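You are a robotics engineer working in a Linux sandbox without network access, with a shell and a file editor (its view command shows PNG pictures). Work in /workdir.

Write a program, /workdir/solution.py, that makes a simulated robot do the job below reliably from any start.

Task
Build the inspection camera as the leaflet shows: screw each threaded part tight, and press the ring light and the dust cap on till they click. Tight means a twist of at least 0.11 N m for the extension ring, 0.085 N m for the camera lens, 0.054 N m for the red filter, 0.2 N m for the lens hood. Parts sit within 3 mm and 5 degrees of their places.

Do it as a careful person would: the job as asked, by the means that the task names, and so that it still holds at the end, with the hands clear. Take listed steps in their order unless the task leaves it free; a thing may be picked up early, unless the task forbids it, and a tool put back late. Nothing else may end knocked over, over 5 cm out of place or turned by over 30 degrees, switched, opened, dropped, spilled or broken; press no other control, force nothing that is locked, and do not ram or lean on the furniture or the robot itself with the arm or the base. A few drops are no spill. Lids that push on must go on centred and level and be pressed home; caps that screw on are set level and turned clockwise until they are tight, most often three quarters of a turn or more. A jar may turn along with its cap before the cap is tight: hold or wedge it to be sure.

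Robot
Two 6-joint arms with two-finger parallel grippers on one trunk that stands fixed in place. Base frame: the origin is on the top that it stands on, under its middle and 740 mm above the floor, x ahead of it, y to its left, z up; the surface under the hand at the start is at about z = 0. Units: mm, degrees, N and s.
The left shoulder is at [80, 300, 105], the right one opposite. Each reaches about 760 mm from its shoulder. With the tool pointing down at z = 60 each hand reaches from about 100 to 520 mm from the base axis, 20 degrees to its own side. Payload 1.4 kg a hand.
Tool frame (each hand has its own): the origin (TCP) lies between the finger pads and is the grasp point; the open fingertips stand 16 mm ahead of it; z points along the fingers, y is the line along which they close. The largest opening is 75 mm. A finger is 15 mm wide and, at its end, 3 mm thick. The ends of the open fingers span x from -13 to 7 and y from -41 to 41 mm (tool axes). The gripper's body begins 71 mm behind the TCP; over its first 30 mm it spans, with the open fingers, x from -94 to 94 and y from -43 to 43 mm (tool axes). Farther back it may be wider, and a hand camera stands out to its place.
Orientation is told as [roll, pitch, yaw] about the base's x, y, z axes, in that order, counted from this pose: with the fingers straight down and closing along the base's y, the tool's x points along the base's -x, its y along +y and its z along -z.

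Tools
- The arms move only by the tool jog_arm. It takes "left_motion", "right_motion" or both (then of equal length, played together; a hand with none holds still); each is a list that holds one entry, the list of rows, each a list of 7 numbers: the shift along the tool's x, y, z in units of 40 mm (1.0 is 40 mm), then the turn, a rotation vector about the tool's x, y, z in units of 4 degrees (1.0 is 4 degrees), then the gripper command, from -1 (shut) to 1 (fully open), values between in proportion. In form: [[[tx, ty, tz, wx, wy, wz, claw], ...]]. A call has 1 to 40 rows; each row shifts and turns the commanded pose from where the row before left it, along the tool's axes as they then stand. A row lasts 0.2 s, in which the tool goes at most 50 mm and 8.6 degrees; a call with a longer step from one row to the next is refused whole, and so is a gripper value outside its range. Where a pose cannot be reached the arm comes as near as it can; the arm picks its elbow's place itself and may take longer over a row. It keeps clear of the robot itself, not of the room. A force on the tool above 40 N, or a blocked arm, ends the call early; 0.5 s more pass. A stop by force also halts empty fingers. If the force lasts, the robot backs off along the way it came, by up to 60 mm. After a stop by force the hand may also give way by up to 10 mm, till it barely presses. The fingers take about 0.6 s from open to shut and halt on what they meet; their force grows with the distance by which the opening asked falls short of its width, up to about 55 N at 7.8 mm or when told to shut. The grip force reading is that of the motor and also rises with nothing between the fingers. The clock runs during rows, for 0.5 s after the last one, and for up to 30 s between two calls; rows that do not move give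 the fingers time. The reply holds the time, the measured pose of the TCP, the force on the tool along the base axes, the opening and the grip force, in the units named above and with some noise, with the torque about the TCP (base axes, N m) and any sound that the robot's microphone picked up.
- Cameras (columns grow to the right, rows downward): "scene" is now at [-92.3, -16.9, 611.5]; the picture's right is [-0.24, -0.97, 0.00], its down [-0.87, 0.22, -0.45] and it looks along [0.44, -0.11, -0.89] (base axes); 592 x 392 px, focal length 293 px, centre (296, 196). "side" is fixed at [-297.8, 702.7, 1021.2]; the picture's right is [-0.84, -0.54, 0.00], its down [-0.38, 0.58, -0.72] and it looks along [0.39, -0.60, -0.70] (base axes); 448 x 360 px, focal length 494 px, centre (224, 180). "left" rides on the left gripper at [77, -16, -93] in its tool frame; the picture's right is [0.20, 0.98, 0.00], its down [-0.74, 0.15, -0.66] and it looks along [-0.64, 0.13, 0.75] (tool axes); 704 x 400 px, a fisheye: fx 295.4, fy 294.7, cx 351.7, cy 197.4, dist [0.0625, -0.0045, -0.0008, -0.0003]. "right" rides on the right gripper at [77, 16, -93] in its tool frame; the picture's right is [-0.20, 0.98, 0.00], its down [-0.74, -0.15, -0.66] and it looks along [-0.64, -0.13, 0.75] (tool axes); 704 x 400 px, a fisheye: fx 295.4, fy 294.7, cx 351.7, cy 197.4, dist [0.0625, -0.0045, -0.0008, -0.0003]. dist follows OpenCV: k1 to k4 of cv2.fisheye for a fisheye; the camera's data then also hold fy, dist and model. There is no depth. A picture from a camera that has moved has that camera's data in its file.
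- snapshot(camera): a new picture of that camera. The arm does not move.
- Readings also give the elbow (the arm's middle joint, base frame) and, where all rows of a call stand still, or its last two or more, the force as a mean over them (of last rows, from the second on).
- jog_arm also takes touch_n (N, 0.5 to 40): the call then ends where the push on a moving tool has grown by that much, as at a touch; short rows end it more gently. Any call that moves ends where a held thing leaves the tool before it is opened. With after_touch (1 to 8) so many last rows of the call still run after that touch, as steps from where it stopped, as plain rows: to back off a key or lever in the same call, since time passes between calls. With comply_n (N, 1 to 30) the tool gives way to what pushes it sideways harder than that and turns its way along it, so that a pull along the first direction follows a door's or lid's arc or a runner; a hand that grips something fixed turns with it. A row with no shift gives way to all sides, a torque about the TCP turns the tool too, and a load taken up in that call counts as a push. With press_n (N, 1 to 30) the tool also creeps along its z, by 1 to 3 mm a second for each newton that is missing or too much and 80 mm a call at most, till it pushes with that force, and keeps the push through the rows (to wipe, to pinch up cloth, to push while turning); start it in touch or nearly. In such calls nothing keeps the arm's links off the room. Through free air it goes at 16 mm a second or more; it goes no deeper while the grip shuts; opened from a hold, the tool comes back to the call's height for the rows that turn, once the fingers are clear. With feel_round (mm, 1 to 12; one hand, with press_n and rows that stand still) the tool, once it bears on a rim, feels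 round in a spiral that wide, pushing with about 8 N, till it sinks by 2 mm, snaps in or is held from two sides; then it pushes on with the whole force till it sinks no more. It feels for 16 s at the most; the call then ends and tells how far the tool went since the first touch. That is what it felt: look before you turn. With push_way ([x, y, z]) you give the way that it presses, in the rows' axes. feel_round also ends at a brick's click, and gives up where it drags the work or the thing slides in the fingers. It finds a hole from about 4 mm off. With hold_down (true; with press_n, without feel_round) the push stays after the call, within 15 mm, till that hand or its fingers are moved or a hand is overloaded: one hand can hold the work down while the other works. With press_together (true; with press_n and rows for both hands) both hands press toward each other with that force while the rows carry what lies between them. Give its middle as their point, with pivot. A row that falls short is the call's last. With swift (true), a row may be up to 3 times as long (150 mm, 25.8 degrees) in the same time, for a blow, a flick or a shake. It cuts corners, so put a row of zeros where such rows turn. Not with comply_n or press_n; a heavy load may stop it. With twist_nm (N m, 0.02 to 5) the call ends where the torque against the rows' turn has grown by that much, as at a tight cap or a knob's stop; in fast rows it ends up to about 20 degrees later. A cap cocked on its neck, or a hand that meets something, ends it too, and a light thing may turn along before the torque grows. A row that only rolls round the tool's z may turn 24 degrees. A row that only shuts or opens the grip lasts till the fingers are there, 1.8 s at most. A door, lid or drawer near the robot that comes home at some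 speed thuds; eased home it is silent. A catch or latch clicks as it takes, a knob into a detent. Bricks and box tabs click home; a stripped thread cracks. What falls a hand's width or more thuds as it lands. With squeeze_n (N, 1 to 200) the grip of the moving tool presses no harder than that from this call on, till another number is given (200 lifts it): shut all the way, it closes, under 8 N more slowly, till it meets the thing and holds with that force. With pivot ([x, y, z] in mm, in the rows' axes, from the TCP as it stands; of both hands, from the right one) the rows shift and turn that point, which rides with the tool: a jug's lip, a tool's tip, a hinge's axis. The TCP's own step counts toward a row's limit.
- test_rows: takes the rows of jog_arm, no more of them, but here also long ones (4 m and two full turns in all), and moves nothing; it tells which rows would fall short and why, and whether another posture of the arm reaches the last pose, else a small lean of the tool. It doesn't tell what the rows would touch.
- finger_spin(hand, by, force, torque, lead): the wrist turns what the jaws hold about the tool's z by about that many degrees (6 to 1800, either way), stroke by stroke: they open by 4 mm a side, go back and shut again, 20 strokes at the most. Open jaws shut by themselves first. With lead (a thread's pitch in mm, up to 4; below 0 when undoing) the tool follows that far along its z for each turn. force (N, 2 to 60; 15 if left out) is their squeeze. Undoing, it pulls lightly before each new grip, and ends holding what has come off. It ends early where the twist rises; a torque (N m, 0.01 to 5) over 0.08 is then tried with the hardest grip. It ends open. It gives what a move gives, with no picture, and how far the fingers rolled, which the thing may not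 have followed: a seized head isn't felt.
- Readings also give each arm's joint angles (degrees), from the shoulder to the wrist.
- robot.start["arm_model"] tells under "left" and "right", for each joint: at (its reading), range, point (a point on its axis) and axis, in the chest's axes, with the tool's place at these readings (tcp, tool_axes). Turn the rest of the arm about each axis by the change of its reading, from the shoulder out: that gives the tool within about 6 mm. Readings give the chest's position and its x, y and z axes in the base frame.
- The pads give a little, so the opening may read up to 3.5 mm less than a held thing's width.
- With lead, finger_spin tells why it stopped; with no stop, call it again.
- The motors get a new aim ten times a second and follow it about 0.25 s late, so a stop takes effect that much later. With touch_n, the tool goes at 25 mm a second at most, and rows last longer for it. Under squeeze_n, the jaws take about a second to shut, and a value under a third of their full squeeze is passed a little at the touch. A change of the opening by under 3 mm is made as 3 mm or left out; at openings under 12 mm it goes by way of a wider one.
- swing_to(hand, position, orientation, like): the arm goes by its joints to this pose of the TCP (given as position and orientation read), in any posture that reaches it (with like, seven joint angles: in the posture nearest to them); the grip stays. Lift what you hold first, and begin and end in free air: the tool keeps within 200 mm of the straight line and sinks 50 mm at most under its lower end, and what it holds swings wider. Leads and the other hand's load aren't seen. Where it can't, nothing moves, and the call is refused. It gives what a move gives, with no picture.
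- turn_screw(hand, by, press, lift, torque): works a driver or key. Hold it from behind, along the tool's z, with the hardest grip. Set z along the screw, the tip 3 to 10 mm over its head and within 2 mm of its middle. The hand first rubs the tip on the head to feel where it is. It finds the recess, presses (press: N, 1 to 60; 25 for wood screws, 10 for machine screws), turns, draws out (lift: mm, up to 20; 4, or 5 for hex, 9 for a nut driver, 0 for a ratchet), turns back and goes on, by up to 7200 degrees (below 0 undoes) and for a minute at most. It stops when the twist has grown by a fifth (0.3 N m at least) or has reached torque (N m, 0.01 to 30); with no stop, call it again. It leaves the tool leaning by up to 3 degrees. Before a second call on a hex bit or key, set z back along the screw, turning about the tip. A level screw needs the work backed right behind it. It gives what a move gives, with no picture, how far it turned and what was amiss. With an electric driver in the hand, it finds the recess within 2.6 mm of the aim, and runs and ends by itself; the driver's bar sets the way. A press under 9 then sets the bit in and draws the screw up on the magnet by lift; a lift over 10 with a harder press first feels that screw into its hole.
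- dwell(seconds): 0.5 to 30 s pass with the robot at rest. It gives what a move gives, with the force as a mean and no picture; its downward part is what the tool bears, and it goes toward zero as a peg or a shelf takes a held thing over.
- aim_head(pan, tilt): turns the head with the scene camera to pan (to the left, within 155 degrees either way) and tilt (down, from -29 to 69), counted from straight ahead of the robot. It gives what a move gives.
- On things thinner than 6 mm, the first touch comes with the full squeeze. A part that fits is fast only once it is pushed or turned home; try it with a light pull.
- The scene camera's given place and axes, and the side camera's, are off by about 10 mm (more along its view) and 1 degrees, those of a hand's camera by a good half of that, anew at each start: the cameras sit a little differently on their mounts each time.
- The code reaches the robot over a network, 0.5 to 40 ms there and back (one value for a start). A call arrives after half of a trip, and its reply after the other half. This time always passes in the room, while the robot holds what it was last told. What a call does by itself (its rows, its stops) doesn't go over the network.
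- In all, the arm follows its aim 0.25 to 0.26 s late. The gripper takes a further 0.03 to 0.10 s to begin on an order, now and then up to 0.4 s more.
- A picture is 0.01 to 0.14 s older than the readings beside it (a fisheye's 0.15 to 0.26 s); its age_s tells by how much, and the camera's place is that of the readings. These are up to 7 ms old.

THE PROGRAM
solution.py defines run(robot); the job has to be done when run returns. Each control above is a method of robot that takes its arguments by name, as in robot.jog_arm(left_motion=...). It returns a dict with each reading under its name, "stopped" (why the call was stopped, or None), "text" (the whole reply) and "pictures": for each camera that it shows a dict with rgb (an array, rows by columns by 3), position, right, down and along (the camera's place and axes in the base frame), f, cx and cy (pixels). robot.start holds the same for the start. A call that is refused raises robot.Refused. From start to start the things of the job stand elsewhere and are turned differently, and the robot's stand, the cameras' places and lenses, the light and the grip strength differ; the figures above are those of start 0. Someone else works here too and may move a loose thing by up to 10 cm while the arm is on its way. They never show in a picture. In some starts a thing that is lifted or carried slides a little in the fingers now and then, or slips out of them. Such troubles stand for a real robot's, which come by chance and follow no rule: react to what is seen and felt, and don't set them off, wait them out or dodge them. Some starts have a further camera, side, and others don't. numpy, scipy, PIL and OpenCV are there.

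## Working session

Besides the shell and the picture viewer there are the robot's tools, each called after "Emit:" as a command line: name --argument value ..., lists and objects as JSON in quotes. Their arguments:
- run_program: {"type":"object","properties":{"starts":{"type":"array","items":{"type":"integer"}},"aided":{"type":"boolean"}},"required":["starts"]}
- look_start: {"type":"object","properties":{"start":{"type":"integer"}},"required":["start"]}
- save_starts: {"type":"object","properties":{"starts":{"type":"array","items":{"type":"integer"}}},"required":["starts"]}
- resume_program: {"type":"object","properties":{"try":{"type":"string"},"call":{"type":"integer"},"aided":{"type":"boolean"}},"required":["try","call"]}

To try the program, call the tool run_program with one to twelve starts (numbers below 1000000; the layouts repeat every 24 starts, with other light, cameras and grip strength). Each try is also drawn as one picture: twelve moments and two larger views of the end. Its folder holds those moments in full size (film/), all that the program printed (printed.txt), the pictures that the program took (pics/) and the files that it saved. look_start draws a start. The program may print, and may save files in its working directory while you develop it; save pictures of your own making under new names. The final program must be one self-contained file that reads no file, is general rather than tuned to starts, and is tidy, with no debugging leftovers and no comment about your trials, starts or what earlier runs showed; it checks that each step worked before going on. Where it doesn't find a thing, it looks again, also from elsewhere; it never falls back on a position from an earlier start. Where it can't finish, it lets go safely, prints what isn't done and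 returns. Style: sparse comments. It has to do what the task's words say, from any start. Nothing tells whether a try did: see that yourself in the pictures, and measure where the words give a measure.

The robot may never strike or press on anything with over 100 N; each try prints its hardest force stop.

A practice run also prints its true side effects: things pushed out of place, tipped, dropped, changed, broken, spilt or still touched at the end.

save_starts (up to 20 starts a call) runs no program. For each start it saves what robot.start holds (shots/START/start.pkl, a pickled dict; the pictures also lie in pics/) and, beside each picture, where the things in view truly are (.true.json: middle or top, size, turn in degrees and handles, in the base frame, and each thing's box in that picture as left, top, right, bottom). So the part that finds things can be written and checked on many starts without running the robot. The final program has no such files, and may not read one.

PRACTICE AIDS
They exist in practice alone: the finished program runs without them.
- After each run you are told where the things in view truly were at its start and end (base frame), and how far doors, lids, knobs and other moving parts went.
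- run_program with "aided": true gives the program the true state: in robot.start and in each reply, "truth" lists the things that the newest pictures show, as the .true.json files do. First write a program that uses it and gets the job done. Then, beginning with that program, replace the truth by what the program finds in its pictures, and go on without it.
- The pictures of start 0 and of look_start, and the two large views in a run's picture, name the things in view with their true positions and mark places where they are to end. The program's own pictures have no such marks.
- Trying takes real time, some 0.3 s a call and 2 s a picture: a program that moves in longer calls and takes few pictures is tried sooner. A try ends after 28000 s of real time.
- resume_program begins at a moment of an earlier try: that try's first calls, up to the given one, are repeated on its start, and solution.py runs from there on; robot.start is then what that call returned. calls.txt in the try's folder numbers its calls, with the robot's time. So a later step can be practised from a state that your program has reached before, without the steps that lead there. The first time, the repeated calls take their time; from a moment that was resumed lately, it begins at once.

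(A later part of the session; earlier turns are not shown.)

```bash
cd /workdir && python3 final.py && wc -l solution.py && sed -n 1,420p solution.py
```

```text
lines 1848 longest 120 over 120: 0
unused ['_', '__post_init__', 'run']
undefined set()
1848 solution.py
"""Builds the inspection camera that the leaflet shows. Units: mm, degrees, N and N m."""
import re
from contextlib import suppress
from dataclasses import dataclass
from functools import cache, partial
from itertools import combinations, groupby, islice, product

import cv2
import numpy as np
from scipy.linalg import block_diag
from scipy.spatial.transform import Rotation

UP = np.array([0.0, 0.0, 1.0])
DOWN = np.diag([-1.0, 1.0, -1.0])
SIDE = {'left': 1.0, 'right': -1.0}
JOINT_LOW = np.array([-148.0, -88, 20, -88, 2, -118])
JOINT_HIGH = np.array([173.0, 118, 175, 88, 178, 118])
WRIST = np.array([-44.0, 0.0, -166.3])


# ---------------------------------------------------------------- geometry

def rx(angle):
    c, s = np.cos(np.radians(angle)), np.sin(np.radians(angle))
    return np.array([[1, 0, 0], [0, c, -s], [0, s, c]])


def ry(angle):
    c, s = np.cos(np.radians(angle)), np.sin(np.radians(angle))
    return np.array([[c, 0, s], [0, 1, 0], [-s, 0, c]])


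def rz(angle):
    c, s = np.cos(np.radians(angle)), np.sin(np.radians(angle))
    return np.array([[c, -s, 0], [s, c, 0], [0, 0, 1]])


def rotation(vector):
    return cv2.Rodrigues(np.radians(np.array(vector, float)))[0]


def pose(position=(0, 0, 0), axes=np.eye(3)):
    T = np.eye(4)
    T[:3, :3], T[:3, 3] = axes, position
    return T


def nudge(six):
    return pose(six[:3], rotation(six[3:6]))


def inverse(T):
    return pose(-T[:3, :3].T @ T[:3, 3], T[:3, :3].T)


def apply(T, points):
    return np.asarray(points) @ T[:3, :3].T + T[:3, 3]


def length(vectors):
    return np.linalg.norm(vectors, axis=-1)


def unit(vectors):
    return vectors / np.maximum(length(vectors), 1e-9)[..., None]


def heading(vector):
    return np.degrees(np.arctan2(vector[1], vector[0]))


def wrap(angle, period=360.0):
    return (angle + period / 2) % period - period / 2


def tilt(T):
    return np.degrees(np.arccos(min(1.0, abs(T[2, 2]))))


def levelled(T):
    return pose(T[:3, 3] * [1, 1, 0], rz(heading(T[:3, 0])))


def drum(place, radius, height, step=20):
    return np.array([place + rz(angle) @ [radius, 0, z] for angle in range(0, 360, step) for z in (0, height)])


# ---------------------------------------------------------------- kinematics

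def linkage(hand, q):
    """Tool pose, and a point on and the direction of each joint axis."""
    s = SIDE[hand]
    p, R = np.array([60, 300 * s, 105.0]), rz(-s * q[0])
    points, axes = [p], [-s * UP]
    for link, angle in (([20, 0, 0], q[1]), ([0, 0, 264], q[2] - 90), ([245, 0, 60], q[3] - 90)):
        p = p + R @ link
        points.append(p)
        axes.append(R[:, 1])
        R = R @ ry(angle)
    p = p + R @ [0, 0, -74]
    R = R @ rx(s * (q[4] - 90))
    points += [p, p]
    axes += [s * R[:, 0], s * R[:, 2]]
    R = R @ rz(s * q[5]) @ DOWN
    return pose(p - R @ WRIST, R), np.array(points), np.array(axes)


def forward(hand, q):
    return linkage(hand, q)[0]


def joints_for(hand, T):
    """Joint angles that put the tool at T; the elbow is left straight where T is too far."""
    s = SIDE[hand]
    w = apply(T, WRIST) - [60, 300 * s, 105]
    M = rz(-heading(w)) @ T[:3, :3] @ DOWN
    pitch, lean, roll = np.degrees([np.arctan2(M[0, 2], M[2, 2]), np.arcsin(-M[1, 2]),
                                    np.arctan2(M[1, 0], M[1, 1])])
    v = np.array([length(w[:2]) - 20, 0, w[2]]) + ry(pitch) @ [0, 0, 74]
    a, b, d = 264.0, np.hypot(245, 60), length(v)
    at_shoulder = np.arccos(np.clip((a * a + d * d - b * b) / (2 * a * d), -1, 1))
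    at_elbow = np.arccos(np.clip((a * a + b * b - d * d) / (2 * a * b), -1, 1))
    shoulder = np.degrees(np.arctan2(v[0], v[2]) - at_shoulder)
    elbow = 180 - np.degrees(at_elbow - np.arctan2(60, 245))
    return np.array([-s * heading(w), shoulder, elbow, pitch - shoulder - elbow + 180,
                     90 + s * lean, s * roll])


def joint_room(q):
    return min((q - JOINT_LOW).min(), (JOINT_HIGH - q).min())


# ---------------------------------------------------------------- pictures

CHANNELS = {'yellow': (0.5, 0.5, -1), 'red': (1, -0.5, -0.5), 'blue': (0, -1.4, 1.4),
            'pale': (1, 0, 0), 'dark': (0, -0.6, -0.4), 'grey': (1.6, -0.8, -0.4), 'metal': (0.4, -0.1, -0.05)}


class Picture:
    def __init__(self, data):
        self.rgb = np.asarray(data['rgb'], np.float32)
        self.focal = np.array([data['f'], data.get('fy', data['f'])])
        self.centre = np.array([data['cx'], data['cy']])
        self.dist = data.get('dist') if data.get('model') == 'fisheye' else None
        axes = np.column_stack([data['right'], data['down'], data['along']])
        self.given = pose(data['position'], Rotation.from_matrix(axes).as_matrix())
        self.usable = np.zeros(self.rgb.shape[:2], np.uint8)
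        self.usable[4:-4, 4:-4] = 1
        if self.dist is not None:
            rows, columns = np.indices(self.usable.shape)
            self.usable[np.hypot(columns - self.centre[0], rows - self.centre[1]) > 1.12 * data['f']] = 0
        self.channels = {}

    def project(self, points):
        """Pixels of points given in the camera's frame."""
        xy, z = points[..., :2], points[..., 2:]
        if self.dist is None:
            return xy / np.maximum(z, 1.0) * self.focal + self.centre
        r = np.maximum(length(xy), 1e-9)[..., None]
        angle = np.arctan2(r, z)
        angle = angle * np.polyval([*self.dist[::-1], 1], angle * angle)
        return xy / r * angle * self.focal + self.centre

    def channel(self, name):
        if name not in self.channels:
            self.channels[name] = cv2.GaussianBlur(self.rgb @ np.float32(CHANNELS[name]), (0, 0), 0.8)
        return self.channels[name]

    def sample(self, names, pixels):
        """Values at pixels[i, j], taken from the channel names[i]."""
        values = np.zeros(pixels.shape[:2], np.float32)
        for name in set(names):
            values[names == name] = cv2.remap(self.channel(name), pixels[names == name].astype(np.float32),
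                                              None, cv2.INTER_CUBIC, borderMode=cv2.BORDER_REPLICATE)
        return values

    def shows(self, pixels):
        height, width = self.usable.shape
        index = np.rint(pixels).astype(int)
        return self.usable[index[..., 1].clip(0, height - 1), index[..., 0].clip(0, width - 1)] > 0


class Outline:
    """Points on a thing's edges, each with its tangent and the side on which its channel falls."""

    def __init__(self, pieces):
        self.points = np.vstack([p[0] for p in pieces])
        self.tangents, self.falls = (np.vstack([np.broadcast_to(p[k], p[0].shape) for p in pieces])
                                     for k in (1, 2))
        self.channels, self.owners = (np.concatenate([np.full(len(p[0]), p[k]) for p in pieces]) for k in (3, -1))
        self.warps = block_diag(*(np.vander(np.linspace(-0.7, 0.7, len(p[0])), 3) for p in pieces))

    def keep(self, chosen):
        for name, values in vars(self).items():
            setattr(self, name, values[chosen])

    def drawn(self, picture, T):
        """Pixels and their normals, which point to the falling side."""
        pixels, ahead, aside = (picture.project(apply(T, self.points + 0.1 * step))
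                                for step in (0, self.tangents, self.falls))
        normals = unit((ahead - pixels)[:, ::-1] * [1, -1])
        return pixels, normals * np.sign(((aside - pixels) * normals).sum(1))[:, None]


def line(start, end, falls, channel, spacing=1.2):
    start, end = np.array(start, float), np.array(end, float)
    count = max(1, int(length(end - start) / spacing))
    return start + np.outer((np.arange(count) + 0.5) / count, end - start), unit(end - start), falls, channel


def circle(eye, radius, z, arc, outward, channel):
    """The 'near' or 'far' arc of a circle about z as seen from eye, or 'all' of it."""
    graze = np.arccos(min(1.0, radius / max(length(eye[:2]), 1e-6)))
    start, end = {'near': (-graze, graze), 'far': (graze, 2 * np.pi - graze), 'all': (0, 2 * np.pi)}[arc]
    count = max(1, int((end - start) * radius / 1.2))
    angles = np.radians(heading(eye)) + start + (end - start) * (np.arange(count) + 0.5) / count
    radial = np.column_stack([np.cos(angles), np.sin(angles), np.zeros(count)])
    return radial * radius + z * UP, np.cross(UP, radial), radial * outward, channel


def flanks(eye, radius, bottom, top, channel):
    graze = np.degrees(np.arccos(min(1.0, radius / max(length(eye[:2]), 1e-6))))
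    radials = [rz(heading(eye) + side * graze)[:, 0] for side in (-1, 1)]
    return [line(r * radius + bottom * UP, r * radius + top * UP, r, channel) for r in radials]


def box(eye, half, top, corner, channel):
    """Silhouette of a square block with rounded edges."""
    half, pieces = np.array([half, half, top / 2]), []
    for a, b in combinations([*np.eye(3), *-np.eye(3)], 2):
        if a @ b == 0 and sum((eye - half * UP) @ face > half @ abs(face) for face in (a, b)) == 1:
            along = np.cross(a, b)
            radius = corner if along[2] else corner / 2
            middle = half * UP + (a + b) * (half - radius)
            across = unit(np.cross(along, eye - middle))
            across = across * np.sign(across @ (a + b))
            middle = middle + across * radius
            pieces.append(line(middle - along * (half - 4), middle + along * (half - 4), across, channel))
    return pieces


def shifted(T, pieces):
    return [(apply(T, points), tangents @ T[:3, :3].T, falls @ T[:3, :3].T, channel)
            for points, tangents, falls, channel in pieces]


def behind_tube(points, eye, tube, margin):
    """Which points an upright tube (inner, outer, bottom, top) hides from eye, all in the tube's frame."""
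    inner, outer, bottom, top = np.add(tube, margin * np.array([-1, 1, -1, 1]))
    ray = eye - points
    enters, leaves = np.sort([np.clip((z - points[:, 2]) / ray[:, 2], 0, 1) for z in (bottom, top)], axis=0)
    nearest = -(points[:, :2] * ray[:, :2]).sum(1) / np.maximum((ray[:, :2] ** 2).sum(1), 1e-9)
    radii = [length(points[:, :2] + along[:, None] * ray[:, :2])
             for along in (enters, leaves, np.clip(nearest, enters, leaves))]
    return (leaves > enters) & (np.min(radii, axis=0) < outer) & (np.max(radii, axis=0) > inner)


def find_edges(picture, outline, T, span):
    """Nearest strong edge across each outline point: its pixel, normal and strength."""
    pixels, normals = outline.drawn(picture, T)
    steps = np.arange(-span - 1, span + 1.01, 0.5)
    profile = picture.sample(outline.channels, pixels[:, None] + steps[:, None] * normals[:, None])
    fall = profile[:, :-2] - profile[:, 2:]
    before, here, after = fall[:, :-2], fall[:, 1:-1], fall[:, 2:]
    peaks = here * ((here >= before) & (here > after))
    best = np.arange(len(pixels)), np.argmax(peaks * np.exp(-0.5 * (steps[2:-2] / span) ** 2), 1)
    bend = np.maximum(2 * here[best] - before[best] - after[best], 1e-6)
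    shift = steps[2:-2][best[1]] + np.clip(0.25 * (after[best] - before[best]) / bend, -0.25, 0.25)
    return pixels + shift[:, None] * normals, normals, np.maximum(peaks[best], 0)


class Fit:
    """Pose of a thing in a camera's frame, from its edges. model(T) gives its outline at T."""

    def __init__(self, picture, model, guess, covariance, spans=(6, 6, 5, 4, 3, 2, 2)):
        self.pose, self.unbiased, self.support, self.count = guess, guess, 0.0, 0
        self.information = np.zeros((6, 6))
        prior, moved = np.linalg.inv(covariance), np.zeros(6)
        for span in spans:
            outline = model(self.pose)
            outline.keep(picture.shows(picture.project(apply(self.pose, outline.points))))
            self.count = len(outline.points)
            if self.count < 15:
                self.support = 0.0
                return
            edges, normals, strength = find_edges(picture, outline, self.pose, span)

            def misses(T):
                return ((edges - picture.project(apply(T, outline.points))) * normals).sum(1)

            miss = misses(self.pose)
            slopes = np.column_stack([(miss - misses(self.pose @ nudge(d * 0.01))) / 0.01 for d in np.eye(6)])
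            # Whole edges can be off together, by blur and by errors in the part's sizes.
            shared = np.hstack([outline.warps * np.hypot(0.25, 0.15 * picture.focal[0] / length(self.pose[:3, 3])),
                                0.3 * normals])
            step = np.zeros(6)
            for _ in range(4):
                weight = np.clip(strength / 8, 0, 1) ** 2 / (1 + ((miss - slopes @ step) / (0.5 * span)) ** 2) ** 2
                weight = weight[:, None] / 0.7 ** 2
                absorbed = np.linalg.solve(np.eye(shared.shape[1]) + shared.T @ (weight * shared),
                                           shared.T @ (weight * slopes))
                gain = (weight * (slopes - shared @ absorbed)).T
                self.information = gain @ slopes
                step = np.linalg.solve(self.information + prior, gain @ miss - prior @ moved)
            self.pose, moved = self.pose @ nudge(step), moved + step
            self.support = np.mean((np.abs(misses(self.pose)) < 1.2) & (strength > 2.5))
        self.unbiased = self.pose @ nudge(np.linalg.solve(self.information + prior / 10, prior @ moved))


def search(picture, model, guess, covariance, yaws=(0,)):
    """Best match among the likeliest poses for each shift of a thing in the picture."""
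    def middle(six):
        return picture.project(apply(guess @ nudge(six), centre))

    centre = model(guess).points.mean(0)
    slopes = np.column_stack([middle(d / 2) - middle(-d / 2) for d in np.eye(6)])
    precision = np.linalg.inv(slopes @ covariance @ slopes.T)
    shifts = np.mgrid[-90:91:2, -90:91:2].reshape(2, -1).T
    shifts = shifts[((shifts @ precision) * shifts).sum(1) < 3.5 ** 2]
    likeliest, matches = covariance @ slopes.T @ precision, []
    for yaw in yaws:
        turned = pose(axes=rz(yaw))
        outline = model(guess @ turned)
        outline.keep(slice(None, None, max(1, len(outline.points) // 60)))
        pixels, normals = (a[:, None] for a in outline.drawn(picture, guess @ turned))
        flows = [outline.drawn(picture, guess @ nudge(six) @ turned)[0][:, None] - pixels for six in likeliest.T]
        pixels = pixels + sum(shift[:, None] * flow for shift, flow in zip(shifts.T, flows))
        inner, outer = (picture.sample(outline.channels, pixels + k * normals) for k in (-2, 2))
        scores = (np.tanh((inner - outer) / 20) * picture.shows(pixels)).mean(0)
        matches.append((scores.max(), guess @ nudge(likeliest @ shifts[scores.argmax()]) @ turned))
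    return max(matches, key=lambda match: match[0])[1]


# ---------------------------------------------------------------- the parts

@dataclass(eq=False)
class Part:
    name: str
    radius: float
    height: float
    grip: float         # height of the fingertips over its foot
    seat: float         # height of its foot in the finished camera
    edges: tuple        # (arc, radius, z, outward, channel) or ('flanks', radius, bottom, top, channel)
    tubes: tuple        # (inner, outer, bottom, top)
    twist: float = 0.0
    clicks: bool = False
    period: int = 0     # the turn after which it looks the same, if it is not round
    weight: float = 0.0

    def __post_init__(self):
        self.whole, self.lie = self, np.eye(4)
        self.width = 2 * (self.radius if self.period else self.tubes[-1][1])
        self.reach = self.radius * (1.42 if self.period else 1)
        self.corners = np.vstack([drum(bottom * UP, outer, top - bottom, 45) for _, outer, bottom, top
                                  in ([(0, self.reach, 0, self.height)] if self.period else self.tubes)])

    def pieces(self, eye):
        found = []
        for kind, radius, z, more, channel in self.edges:
            if kind == 'box':
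                found += box(eye, radius, z, more, channel)
            elif kind == 'flanks':
                found += flanks(eye, radius, z, more, channel)
            else:
                found.append(circle(eye, radius, z, kind, more, channel))
        return found


class Fallen(Part):
    """A part known by its silhouette, pitched about y: 90 is on its side and 180 on its head."""

    def __init__(self, whole, pitch):
        lie = pose(axes=ry(pitch)) @ pose(-(whole.grip + 5 if whole.period else whole.height / 2) * UP)
        bounds = np.array([whole.radius, whole.radius, whole.height])
        corners = apply(lie, whole.corners.clip(-bounds, bounds))
        rise = -corners[:, 2].min()
        super().__init__(whole.name, whole.radius, np.ptp(corners[:, 2]), max(5, rise - 3), 0, (), whole.tubes,
                         period=360 if pitch % 180 or pitch and whole.period else whole.period, weight=whole.weight)
        self.whole, self.pitch, self.lie = whole, pitch, pose(rise * UP) @ lie
        self.tubes, self.width, self.corners = (), 2 * whole.radius, corners + rise * UP

    def pieces(self, eye):
        edges = {BODY: self.body_edges, LIGHT: self.light_edges}.get(self.whole, self.round_edges)
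        return shifted(self.lie, edges(apply(inverse(self.lie), eye)))

    def body_edges(self, eye):
        edges = box(eye, *BODY.edges[0][1:]) if self.pitch else BODY.pieces(eye)
        for T, radius, span in STUBS.get(self.pitch, ()):
            crest, tangents = circle([-1.45 * radius, 0, 0], radius, 0, 'near', 1, 'metal')[:2]
            edges += shifted(T, [(crest, tangents, -UP, 'metal'), (crest + span * UP, tangents, UP, 'metal')])
        return edges

    def light_edges(self, eye):
        """The ring light's wall mirrors the mat, so it is told by its end faces and the grooves near its top."""
        end_on = unit(eye - LIGHT.height / 2 * UP)[2]
        if self.pitch == 0 or end_on > 0.8:
            return LIGHT.pieces(eye)
        if self.pitch == 180 or end_on < -0.8:
            return [circle(eye, 26.9, 0, 'all', 1, 'grey'), circle(eye, 19.1, 0, 'near', -1, 'pale'),
                    circle(eye, 18.3, 1.7, 'far', -1, 'pale')]
        return self.round_edges(eye) + [(*circle(eye, 27, z - 0.7 * side, 'near', 1, 'pale')[:2], side * UP, 'pale')
                                        for z in (37, 41, 45) for side in (-1, 1)]

    def round_edges(self, eye):
        channel, rims, edges = self.whole.edges[0][-1], [], []
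        for inner, outer, bottom, top in self.whole.tubes:
            rims += flanks(eye, outer, bottom, top, channel)
            for radius, outward in [(outer, 1), (inner, -1)][:1 + (inner > 0)]:
                for z, end in ((bottom, -UP), (top, UP)):
                    points, tangents, falls, _ = circle(eye, radius, z, 'all', outward, channel)
                    rims.append((points, tangents, falls + end, channel))
        for points, tangents, falls, _ in rims:
            shown = ~np.any([behind_tube(2 * points - eye, eye, tube, -0.15) for tube in self.whole.tubes], axis=0)
            edges.append((*(values[shown] for values in np.broadcast_arrays(points, tangents, falls)), channel))
        if self.whole is LENS and unit(eye)[2] < -0.3:
            edges += [circle(eye, 8.3, 0, 'all', -1, 'pale'), circle(eye, 12.5, 3.5, 'near', 1, 'pale')]
        return edges


BODY = Part('camera body', 28, 48, 27, 0,
```

```bash
cd /workdir && sed -n 420,860p solution.py
```

```text
BODY = Part('camera body', 28, 48, 27, 0,
            (('box', 27.6, 40.7, 3, 'blue'), ('far', 18, 47.5, -1, 'blue'),
             ('near', 17.9, 47.3, 1, 'pale'), ('near', 13.2, 47.4, -1, 'pale')),
            ((13.5, 18, 41, 48),), period=90, weight=3.0)
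# What sticks out sideways from the fallen body, as (foot, radius, length): its collar, or its two sockets.
STUBS = {90: [(pose(41.3 * UP), 18, 6.4)], 180: [(pose([-28.5, y, 16], ry(-90)), 5.5, 8.6) for y in (-12, 12)]}
EXTENSION = Part('extension ring', 15.5, 16, 6.5, 44,
                 (('far', 15.5, 15.6, 1, 'yellow'), ('near', 14.9, 3.3, 1, 'yellow'),
                  ('flanks', 15.6, 5, 15, 'yellow')),
                 ((10.5, 12.8, 0, 4.5), (12.5, 15.5, 4.5, 16)), twist=0.11)
LENS = Part('camera lens', 16, 38, 20, 56.2,
            (('far', 15.9, 37.3, 1, 'dark'), ('near', 15.9, 4.6, 1, 'dark'), ('flanks', 16.3, 6, 30, 'dark')),
            ((-1, 12.5, 0, 5), (-1, 16, 5, 38)), twist=0.085)
FILTER = Part('red filter', 16, 12, 5, 91,
              (('far', 16, 12, 1, 'red'), ('near', 16, 3.4, 1, 'red'), ('flanks', 16, 4, 11, 'red'),
               ('near', 16.2, 10.7, 1, 'red')),
              ((-1, 13, 0, 3), (-1, 16, 3, 12)), twist=0.054)
LIGHT = Part('ring light', 27, 58, 14, 42,
             (('far', 26.7, 58, 1, 'grey'), ('near', 26.9, 57.9, 1, 'grey'), ('near', 25.2, 57.7, -1, 'pale'),
              ('far', 25.1, 57, -1, 'pale'), ('far', 19.2, 51.9, 1, 'pale')),
             ((18, 27, 0, 52), (25.2, 27, 52, 57)), clicks=True)
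DIFFUSER = Part('diffuser ring', 24.4, 12, 6.5, 94,
                (('far', 24.4, 11.8, 1, 'grey'), ('near', 24.3, 0.3, 1, 'pale'), ('flanks', 24.2, 1, 11, 'grey'),
                 ('near', 17.6, 11.9, -1, 'pale')),
                ((17.6, 24.4, 0, 12),))
HOOD = Part('lens hood', 29, 21, 7, 93.1,
            (('far', 29.3, 20.4, 1, 'dark'), ('near', 29, 0, 1, 'dark'), ('flanks', 29.5, 1, 20, 'dark'),
             ('near', 21.9, 20, -1, 'dark')),
            ((27.3, 29.2, 0, 14), (21.9, 29.2, 14, 20.4)), twist=0.2)
CAP = Part('dust cap', 26, 20, 8.5, 110.2,
           (('far', 26, 6.5, 1, 'yellow'), ('near', 25.9, 5.2, 1, 'yellow')),
           ((-1, 21, 0, 5), (-1, 26, 5, 7), (-1, 11, 7, 20)), clicks=True)
PARTS = (BODY, EXTENSION, LENS, FILTER, LIGHT, DIFFUSER, HOOD, CAP)
ON_SIDE = {part: Fallen(part, 139 if part is CAP else 90) for part in PARTS}
ON_HEAD = {part: Fallen(part, 180) for part in PARTS if part not in (FILTER, DIFFUSER)}

FINGERTIP = 16.7
FINGER_EDGE = np.array([[7.24, 20.25, -41.22], [7.27, 7.58, -10.72], [7.32, 2.68, 16.94], [6.6, 0.13, 16.65],
                        [-3.57, 0.05, 16.6], [-16.29, 0.11, 2.87], [-24.38, 0.62, -6.12], [-40.29, 0.06, -18.31]])
FINGER_ROOT = np.array([[-94, 0, -65], [8, 0, -70], [8, 32, -70], [8, 28, -58]])
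MOUNT = {'left': (77.55, -16.17, -93.14, -34.35, -27.95, 74.69),
         'right': (77.52, 16.06, -93.26, -29.49, -36.24, 96.81)}


def on_finger(points, opening, side):
    return (points + [0, opening / 2, 0]) * [1, side, 1]


def finger_outline(opening):
    pieces = []
    for side in (-1, 1):
        corners = on_finger(FINGER_EDGE, opening, side)
        for k, falls in enumerate([(0, side, 0)] * 2 + [(1, 0, 1)] + [(0, -side, 0)] * 4):
            pieces.append(line(corners[k], corners[k + 1], np.array(falls), 'dark'))
    return Outline(pieces)


def mask_fingers(picture, mount, opening):
    for side in (-1, 1):
        corners = on_finger(np.vstack([FINGER_EDGE, FINGER_ROOT]), opening, side)
        border = np.vstack([np.linspace(a, b, 5) for a, b in zip(corners, np.roll(corners, -1, 0))])
        pixels = np.rint(picture.project(apply(inverse(mount), border))).astype(np.int32)
        cv2.fillPoly(picture.usable, [pixels], 0)
        cv2.polylines(picture.usable, [pixels], True, 0, 9)
    picture.usable[305:] = 0


def stack_outline(stack, T, blockers=(), ignoring=None):
    """Visible edges of {part: height} on one axis at T; blockers are other [(part, pose)] in view."""
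    eye = inverse(T)[:3, 3]
    pieces = [(points + height * UP, *rest, part.name) for part, height in stack.items() if part is not ignoring
              for points, *rest in part.pieces(eye - height * UP)]
    outline = Outline(pieces)
    for part, at in [(part, T @ pose(height * UP)) for part, height in stack.items()] + list(blockers):
        points, own = apply(inverse(at) @ T, outline.points), outline.owners == part.name
        hidden = np.zeros(len(points), bool)
        for tube in part.tubes + ((-1, 38, 0, 41),) * (part is BODY and part not in stack):
            for chosen, margin in ((own, -0.8), (~own, 1.3 if part in stack else 2)):
                hidden[chosen] |= behind_tube(points[chosen], inverse(at)[:3, 3], tube, margin)
        outline.keep(~hidden)
    return outline


# ---------------------------------------------------------------- estimation

def gap(a, b):
    """The nudge that takes pose a to pose b."""
    T = inverse(a) @ b
    return np.r_[T[:3, 3], np.degrees(cv2.Rodrigues(T[:3, :3])[0].ravel())]


class Belief:
    """Kalman filter over unknowns of six numbers each: a small change of a reference pose."""

    def __init__(self):
        self.slots, self.references = {}, {}
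        self.mean, self.covariance = np.zeros(0), np.zeros((0, 0))

    def reset(self, key, spread, reference=np.eye(4), mean=0.0):
        if key not in self.slots:
            self.slots[key] = np.arange(6) + len(self.mean)
            self.mean, self.covariance = np.pad(self.mean, (0, 6)), np.pad(self.covariance, (0, 6))
        self.references[key] = reference
        self.forget(key, np.ones(6), mean, spread)

    def forget(self, key, share, mean, spread):
        slot = self.slots[key]
        self.mean[slot] += share * (mean - self.mean[slot])
        self.covariance[slot] *= (1 - share)[:, None]
        self.covariance[:, slot] *= 1 - share
        self.loosen(key, np.sqrt(1 - (1 - share) ** 2) * spread)

    def loosen(self, key, spread):
        self.covariance[self.slots[key], self.slots[key]] += np.square(spread)

    def numbers(self, key):
        return self.mean[self.slots[key]]

    def pose(self, key):
        return self.references[key] @ nudge(self.numbers(key))

    def slopes(self, function, keys):
        value, slopes = function(), np.zeros((6, len(self.mean)))
        for index in np.concatenate([self.slots[key] for key in keys]):
            self.mean[index] += 0.01
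            slopes[:, index] = gap(value, function()) / 0.01
            self.mean[index] -= 0.01
        return value, slopes

    def doubt(self, function, keys):
        slopes = self.slopes(function, keys)[1]
        return slopes @ self.covariance @ slopes.T

    def derive(self, key, function, keys, kept, spread):
        """Makes key the pose that function gives; kept says which of its errors carry over."""
        value, slopes = self.slopes(function, keys)
        change = np.eye(len(self.mean))
        change[self.slots[key]] = slopes * np.array(kept)[:, None]
        self.covariance = change @ self.covariance @ change.T
        self.references[key], self.mean[self.slots[key]] = value, 0.0
        self.loosen(key, spread)

    def observe(self, function, keys, seen, information, gate=30.0):
        """Takes in a sighting of the pose that function gives, unless it is too surprising."""
        before = self.mean.copy()
        for _ in range(3):
            value, slopes = self.slopes(function, keys)
            miss = slopes @ (self.mean - before) - gap(seen, value)
            trust = np.linalg.solve(np.eye(6) + information @ slopes @ self.covariance @ slopes.T, information)
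            gain = self.covariance @ slopes.T @ trust
            step = before + gain @ miss - self.mean
            self.mean = self.mean + step
            if np.abs(step).max() < 0.3:
                break
        if miss @ trust @ miss > gate:
            self.mean = before
            return False
        self.covariance = self.covariance - gain @ slopes @ self.covariance
        self.covariance = (self.covariance + self.covariance.T) / 2
        return True


# ---------------------------------------------------------------- spotting things on the mat

TABLE = np.stack(np.meshgrid(np.arange(-110, 570, 2.0), np.arange(-570, 500, 2.0), 0.0, indexing='ij'), -1)[:, :, 0]
# Each part from above: the least score, a height, the radius of bare mat round it, and rings (inner, outer, colour).
RINGS = {BODY: (0.1, 28, 62, (10, 32, 'blue')),
         EXTENSION: (0.25, 10, 25, (11, 15, 'yellow')),
         CAP: (0.4, 7, 34, (0, 14, 'yellow'), (18, 23, 'yellow')),
         FILTER: (0.18, 9, 25, (12, 15, 'red')),
         DIFFUSER: (0.5, 10, 34, (18, 23, 'white'), (0, 10, 'mat')),
         HOOD: (0.42, 15, 40, (23, 28, 'dark'), (0, 10, 'mat')),
         LIGHT: (0.35, 57, 34, (0, 14, 'dim'), (20, 26, 'grey')),
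         LENS: (0.4, 20, 35, (7, 14, 'dark'))}


def colour_maps(picture):
    rgb = cv2.GaussianBlur(picture.rgb, (0, 0), 0.5) + 4
    red, blue = rgb[..., 0] / rgb[..., 1], rgb[..., 2] / rgb[..., 1]
    teal = (np.abs(red - 0.72) < 0.14) & (np.abs(blue - 0.97) < 0.14)
    rgb = rgb / (np.median(rgb[teal], 0) if teal.any() else 255)
    red, light, blue = rgb[..., 0] / rgb[..., 1], rgb[..., 1], rgb[..., 2] / rgb[..., 1]

    def ramp(values, start, end):
        return np.clip((values - start) / (end - start), 0, 1).astype(np.float32)

    plain = ramp(np.abs(blue - 1), 0.3, 0.17)
    mat = ramp(np.abs(red - 1), 0.22, 0.12) * plain * ramp(light, 0.25, 0.4)
    grey = ramp(red, 1.08, 1.2) * ramp(red, 1.8, 1.6) * plain
    return {'mat': mat, 'any': 1 - mat,
            'dark': ramp(light, 0.85, 0.6) * (1 - mat) * ramp(red, 2.0, 1.7) * ramp(blue, 2.0, 1.5),
            'dim': ramp(light, 0.8, 0.55), 'grey': grey * ramp(light, 0.4, 0.65), 'white': grey * ramp(light, 1.0, 1.3),
            'yellow': ramp(blue, 0.8, 0.6) * ramp(red, 1.2, 1.4), 'blue': ramp(blue, 1.2, 1.45),
            'red': ramp(red, 1.6, 2.2) * ramp(blue, 0.65, 0.85)}


def from_above(colour, picture, camera, height):
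    pixels = picture.project(apply(inverse(camera), TABLE + height * UP)).astype(np.float32)
    return cv2.remap(colour * picture.usable, pixels, None, cv2.INTER_LINEAR)


def coverage(plan, kernel):
    return np.maximum(cv2.filter2D(plan, -1, (kernel / kernel.sum()).astype(np.float32)), 0)


def spot(colours, picture, camera, pattern, weights):
    """The place on the table that looks most like the pattern, or None."""
    least, height, bare, *rings = pattern
    radius = 2 * np.hypot(*np.mgrid[-33:34, -33:34])
    score = coverage(from_above(colours['mat'], picture, camera, height), np.abs(radius - bare) <= 3) ** 3
    for inner, outer, colour in rings:
        ring = (radius >= inner) & (radius <= outer)
        score = score * coverage(from_above(colours[colour], picture, camera, height), ring)
    score = score * weights * (score == cv2.dilate(score, np.ones((15, 15))))
    return TABLE[np.unravel_index(score.argmax(), score.shape)] if score.max() > least else None


def colour_share(picture, part, T):
    """How much of a part at T, in the camera's frame, shows the part's colour."""
    _, height, _, (inner, outer, colour), *_ = RINGS[part]
    pixels = picture.project(apply(T, drum(height * UP, (inner + outer) / 2, 0, 5)))
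    return cv2.remap(colour_maps(picture)[colour], np.float32([pixels]), None, cv2.INTER_LINEAR).mean()


def paint_out(colours, picture, camera, points, kept=0.0):
    """Makes the picture show bare mat where these points are."""
    points = apply(inverse(camera), points)
    if points[:, 2].min() > 5:
        hull = cv2.convexHull(np.rint(picture.project(points)).astype(np.int32))
        covered = cv2.fillConvexPoly(np.zeros_like(picture.usable), hull, 1) > 0
        for name, colour in colours.items():
            colour[covered] = {'mat': 1, 'any': 0}.get(name, kept * colour[covered])


def spot_leaflet(picture, camera):
    """The middle of the leaflet's lower edge, with x pointing away from the robot."""
    colours = colour_maps(picture)
    mat, paper = (from_above(colours[name], picture, camera, 0) for name in ('mat', 'grey'))
    offsets, matches = 2.0 * np.moveaxis(np.mgrid[-50:51, -120:121], 0, -1), []
    for yaw in range(-15, 16, 3):
        x, y = np.moveaxis(offsets @ rz(yaw)[:2, :2], -1, 0)
        score = (coverage(mat, (np.abs(x + 10) < 10) & (np.abs(y) < 210)) * (TABLE[..., 0] > 340)
                 * coverage(paper, (np.abs(x - 10) < 10) & (np.abs(y) < 215)))
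        matches.append((score.max(), pose(TABLE[np.unravel_index(score.argmax(), score.shape)], rz(yaw))))
    return max(matches, key=lambda match: match[0])[1]


# ---------------------------------------------------------------- one arm

FRICTION = np.array([0.37, 1.17, 1.05, 1.05, 1.0, 0.85])  # degrees that a joint trails its aim
SAG = np.array([0, 0.14, 0.25, 0, 0, 0])
STIFFNESS = np.array([80, 80, 80, 10, 10, 10.0])          # N m per radian
LAG = np.array([0.3, 0.3, 0.3, 0.75, 0.75, 0.75])         # rows
PLAY = np.array([0.19, 0.06, 0.02, 0.05, 0.1, 0.06])
DRIFT = np.array([1, 1, 1, 2, 2, 2]) * 0.003
WIDEST = 75.0


class Trouble(Exception):
    pass


class Lost(Trouble):
    def __init__(self, part, how='is not where it was'):
        super().__init__(f'the {part.name} {how}')
        self.part = part


def read_pose(reply, hand):
    axes = Rotation.from_euler('xyz', reply[hand + '_orientation'], degrees=True).as_matrix()
    return pose(reply[hand + '_position'], axes @ DOWN)


def friction(way):
    return FRICTION * way - SAG


def between(a, b, step, turn=7.0):
    """Poses from a (left out) to b."""
    shift, spin = b[:3, 3] - a[:3, 3], gap(a, b)[3:]
    count = int(max(length(shift) / step, length(spin) / turn)) + 1
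    return [pose(a[:3, 3] + shift * k / count, a[:3, :3] @ rotation(spin * k / count)) for k in range(1, count + 1)]


class Arm:
    """Moves by true tool poses; the belief holds how these differ from the readings."""

    def __init__(self, robot, belief, hand):
        self.robot, self.belief, self.hand = robot, belief, hand
        self.foot = np.array([60, 300 * SIDE[hand], 0])
        self.keys = self.offsets, self.play, self.base, self.flange, self.mount = [(hand, k) for k in range(5)]
        belief.reset(self.offsets, [0.5, 0.6, 0.7, 2.5, 2.5, 2.5], mean=np.array([0, 0.7, 0, 0, 0, 0]))
        belief.reset(self.play, PLAY)
        belief.reset(self.base, [9, 6, 3, 0.4, 0.4, 0.1], pose(self.foot, ry(-0.65)))
        belief.reset(self.flange, [1.2, 1.2, 1.2, 0.4, 0.4, 0.4], nudge([-1.4, 0, -2, 0.2, -0.4, 0]))
        belief.reset(self.mount, [4, 4, 9, 0.6, 0.6, 0.6], nudge(MOUNT[hand]))
        start = read_pose(robot.start, hand)
        self.given_mount = inverse(start) @ Picture(robot.start['pictures'][hand]).given
        self.q = self.aim = joints_for(hand, start)
        self.width, self.holding, self.clicked = WIDEST, None, False
        self.touches = []  # joint angles at which the arm itself has met something
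        self.read(robot.start)

    def read(self, reply):
        self.reply, self.opening = reply, reply[self.hand + '_opening']
        self.clicked |= bool(re.search('snap|click', str(reply.get('heard'))))
        self.touching = any('leant on' in key for key in reply)
        self.note(read_pose(reply, self.hand))

    def note(self, reading):
        q = joints_for(self.hand, reading)
        moved = np.clip((np.abs(q - self.q) - 0.06) / (2 * PLAY), 0, 1)
        way = np.clip((self.aim - q) / 0.25, -1, 1)
        self.belief.forget(self.play, moved, -PLAY * way, 0.6 * PLAY)
        self.belief.loosen(self.offsets, DRIFT * np.sqrt(length((q - self.q)[:5])))
        self.q = q

    def tool(self, q=None):
        belief = self.belief
        q = (self.q if q is None else q) + belief.numbers(self.offsets) + belief.numbers(self.play)
        return belief.pose(self.base) @ pose(-self.foot) @ forward(self.hand, q) @ belief.pose(self.flange)

    def load(self):
        return self.holding.weight if self.holding else 0.0

    def camera(self):
        return self.tool() @ self.belief.pose(self.mount)

    def joints(self, T):
        belief = self.belief
        T = pose(self.foot) @ inverse(belief.pose(self.base)) @ T @ inverse(belief.pose(self.flange))
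        return joints_for(self.hand, T) - belief.numbers(self.offsets) - belief.numbers(self.play)

    def pointing(self, position, roll, lean=0.0):
        """Tool pointing down, turned by roll from the line to the arm's foot, leaning about its closing line."""
        return pose(position, rz(heading(position - self.foot) + roll) @ DOWN @ ry(lean))

    def stance(self, T=None):
        T = self.tool() if T is None else T
        return wrap(heading(T[:3, 1]) - 90 - heading(T[:3, 3] - self.foot)), np.degrees(np.arcsin(T[2, 0]))

    def raised(self, T, rise=0.0):
        """T lifted by rise, and tipped outward if the joints need that."""
        place = T[:3, 3] + rise * UP
        axis = unit(np.cross(place - self.foot, UP))
        tipped = (pose(place, rotation(angle * axis) @ T[:3, :3]) for angle in range(0, 26, 2))
        return next((high for high in tipped if joint_room(self.joints(high)) > 3), pose(place, T[:3, :3]))

    def jacobian(self, q, point=(0, 0, 0)):
        T, points, axes = linkage(self.hand, q + self.belief.numbers(self.offsets))
        return np.radians(np.cross(axes, apply(T, point) - points).T)

    def snapshot(self):
        picture = Picture(self.robot.snapshot(camera=self.hand)['pictures'][self.hand])
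        self.note(picture.given @ inverse(self.given_mount))
        return picture

    def swing(self, q):
        T = forward(self.hand, q)
        angles = Rotation.from_matrix(T[:3, :3] @ DOWN).as_euler('xyz', degrees=True)
        reply = self.robot.swing_to(hand=self.hand, position=T[:3, 3].tolist(), orientation=angles.tolist(),
                                    like=np.insert(q, 2, 0).tolist())
        self.aim = q
        self.read(reply)

    def reset_aim(self):
        """The commanded pose drifts over many rows; this sets it to where the arm stands."""
        with suppress(self.robot.Refused):
            self.swing(self.q)

    def rows(self, poses):
        poses = [forward(self.hand, self.aim)] + poses
        return [(gap(a, b) / [40, 40, 40, 4, 4, 4]).tolist() + [2 * self.width / WIDEST - 1]
                for a, b in zip(poses, poses[1:])]

    def allows(self, way, end=()):
        """Asks whether the arm can go this way, and on through the poses of end, without meeting the robot."""
        way = way[::-(1 + len(way) // 30)][::-1]
        rows = self.rows([forward(self.hand, self.joints(T)) for T in [*way, *end]])
        short = self.robot.test_rows(**{self.hand + '_motion': [rows]}).get(self.hand + ' hand would fall short', '')
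        return all(end and int(row) <= len(way) for row in re.findall(r'\d+', short.partition('(')[0]))

    def send(self, aims, **options):
        """Runs the commanded pose through these joint angles."""
        aims, poses = np.clip(aims, JOINT_LOW + 0.3, JOINT_HIGH - 0.3), [forward(self.hand, self.aim)]
        for aim in aims:
            poses += between(poses[-1], forward(self.hand, aim), 48, 8.5)
        rows, self.aim = self.rows(poses[1:]), aims[-1]
        for first in range(0, len(rows), 40):
            free = not self.touching
            self.read(self.robot.jog_arm(**{self.hand + '_motion': [rows[first:first + 40]]}, **options))
            halted = self.reply['stopped'] or any('out of reach' in key for key in self.reply)
            if halted:
                self.aim = self.q
                self.reset_aim()
            if self.holding and self.opening < self.holding.width - 5:
                part, self.holding = self.holding, None
                raise Lost(part, 'has slipped out of the fingers')
            if halted:
                raise Trouble(f'the {self.hand} arm was halted')
            if free and self.touching:
                self.touches.append(self.q)
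                raise Trouble(f'the {self.hand} arm has touched something')

    def pressing(self, q, force):
        """How far the aim must lie beyond q for a downward force."""
        return -np.degrees(np.degrees(self.jacobian(q)[2]) * force / 1000 / STIFFNESS)

    def follow(self, poses, push=0.0, rest=3):
        """Leads each joint by its friction and lag, so that the tool itself keeps to the poses."""
        path = np.array([self.joints(T) for T in poses])
        steps = np.diff(np.vstack([self.q, path, path[-1]]), axis=0)
        aims = path + friction(np.clip(steps[:-1] / 0.05, -1, 1)) + LAG * steps[1:]
        aims += [self.pressing(q, push - self.load()) for q in path]
        self.send(list(aims) + [aims[-1]] * rest)

    def move(self, T, step=25.0, push=0.0):
        self.follow(between(self.tool(), T, step), push)

    def turn(self, T, centre, angle, step, push=0.0):
        """Turns the tool from T on, clockwise about the plumb line through centre."""
        angles = np.linspace(0, angle, int(abs(angle) / step) + 2)[1:]
        self.follow([pose(centre, rz(-a)) @ pose(-centre) @ T for a in angles], push)

    def twist(self):
        return self.reply[self.hand + '_ft_torque'][2]

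    def settle(self, T, point=(0, 0, FINGERTIP), across=0.7, along=1.2, tries=8):
        """Brings a point of the tool to where it lies at T: the height first, then the wrist trims sideways."""
        stuck = np.zeros(6)
        for _ in range(tries):
            miss = apply(T, point) - apply(self.tool(), point)
            q, change = self.q, self.joints(T) - self.q
            if abs(miss[2]) < along and np.abs(change[:3]).max() < 0.7 and abs(change[5]) < 2:
                if length(miss[:2]) < across:
                    return
                change = np.r_[0, 0, 0, np.linalg.solve(self.jacobian(q, point)[:2, 3:5], miss[:2]), 0]
            way = np.sign(change) * (np.abs(change) > 0.08)
            kick = 0.5 * (np.abs(change) < 0.6) + 0.3 * stuck
            self.send([q + change + friction(way * lead) for lead in [1 + kick] + [1 + 0.2 * stuck] * 3 + [0.5]])
            stuck = (stuck + 1) * ((self.q - q) * way < 0.3 * change * way)
```

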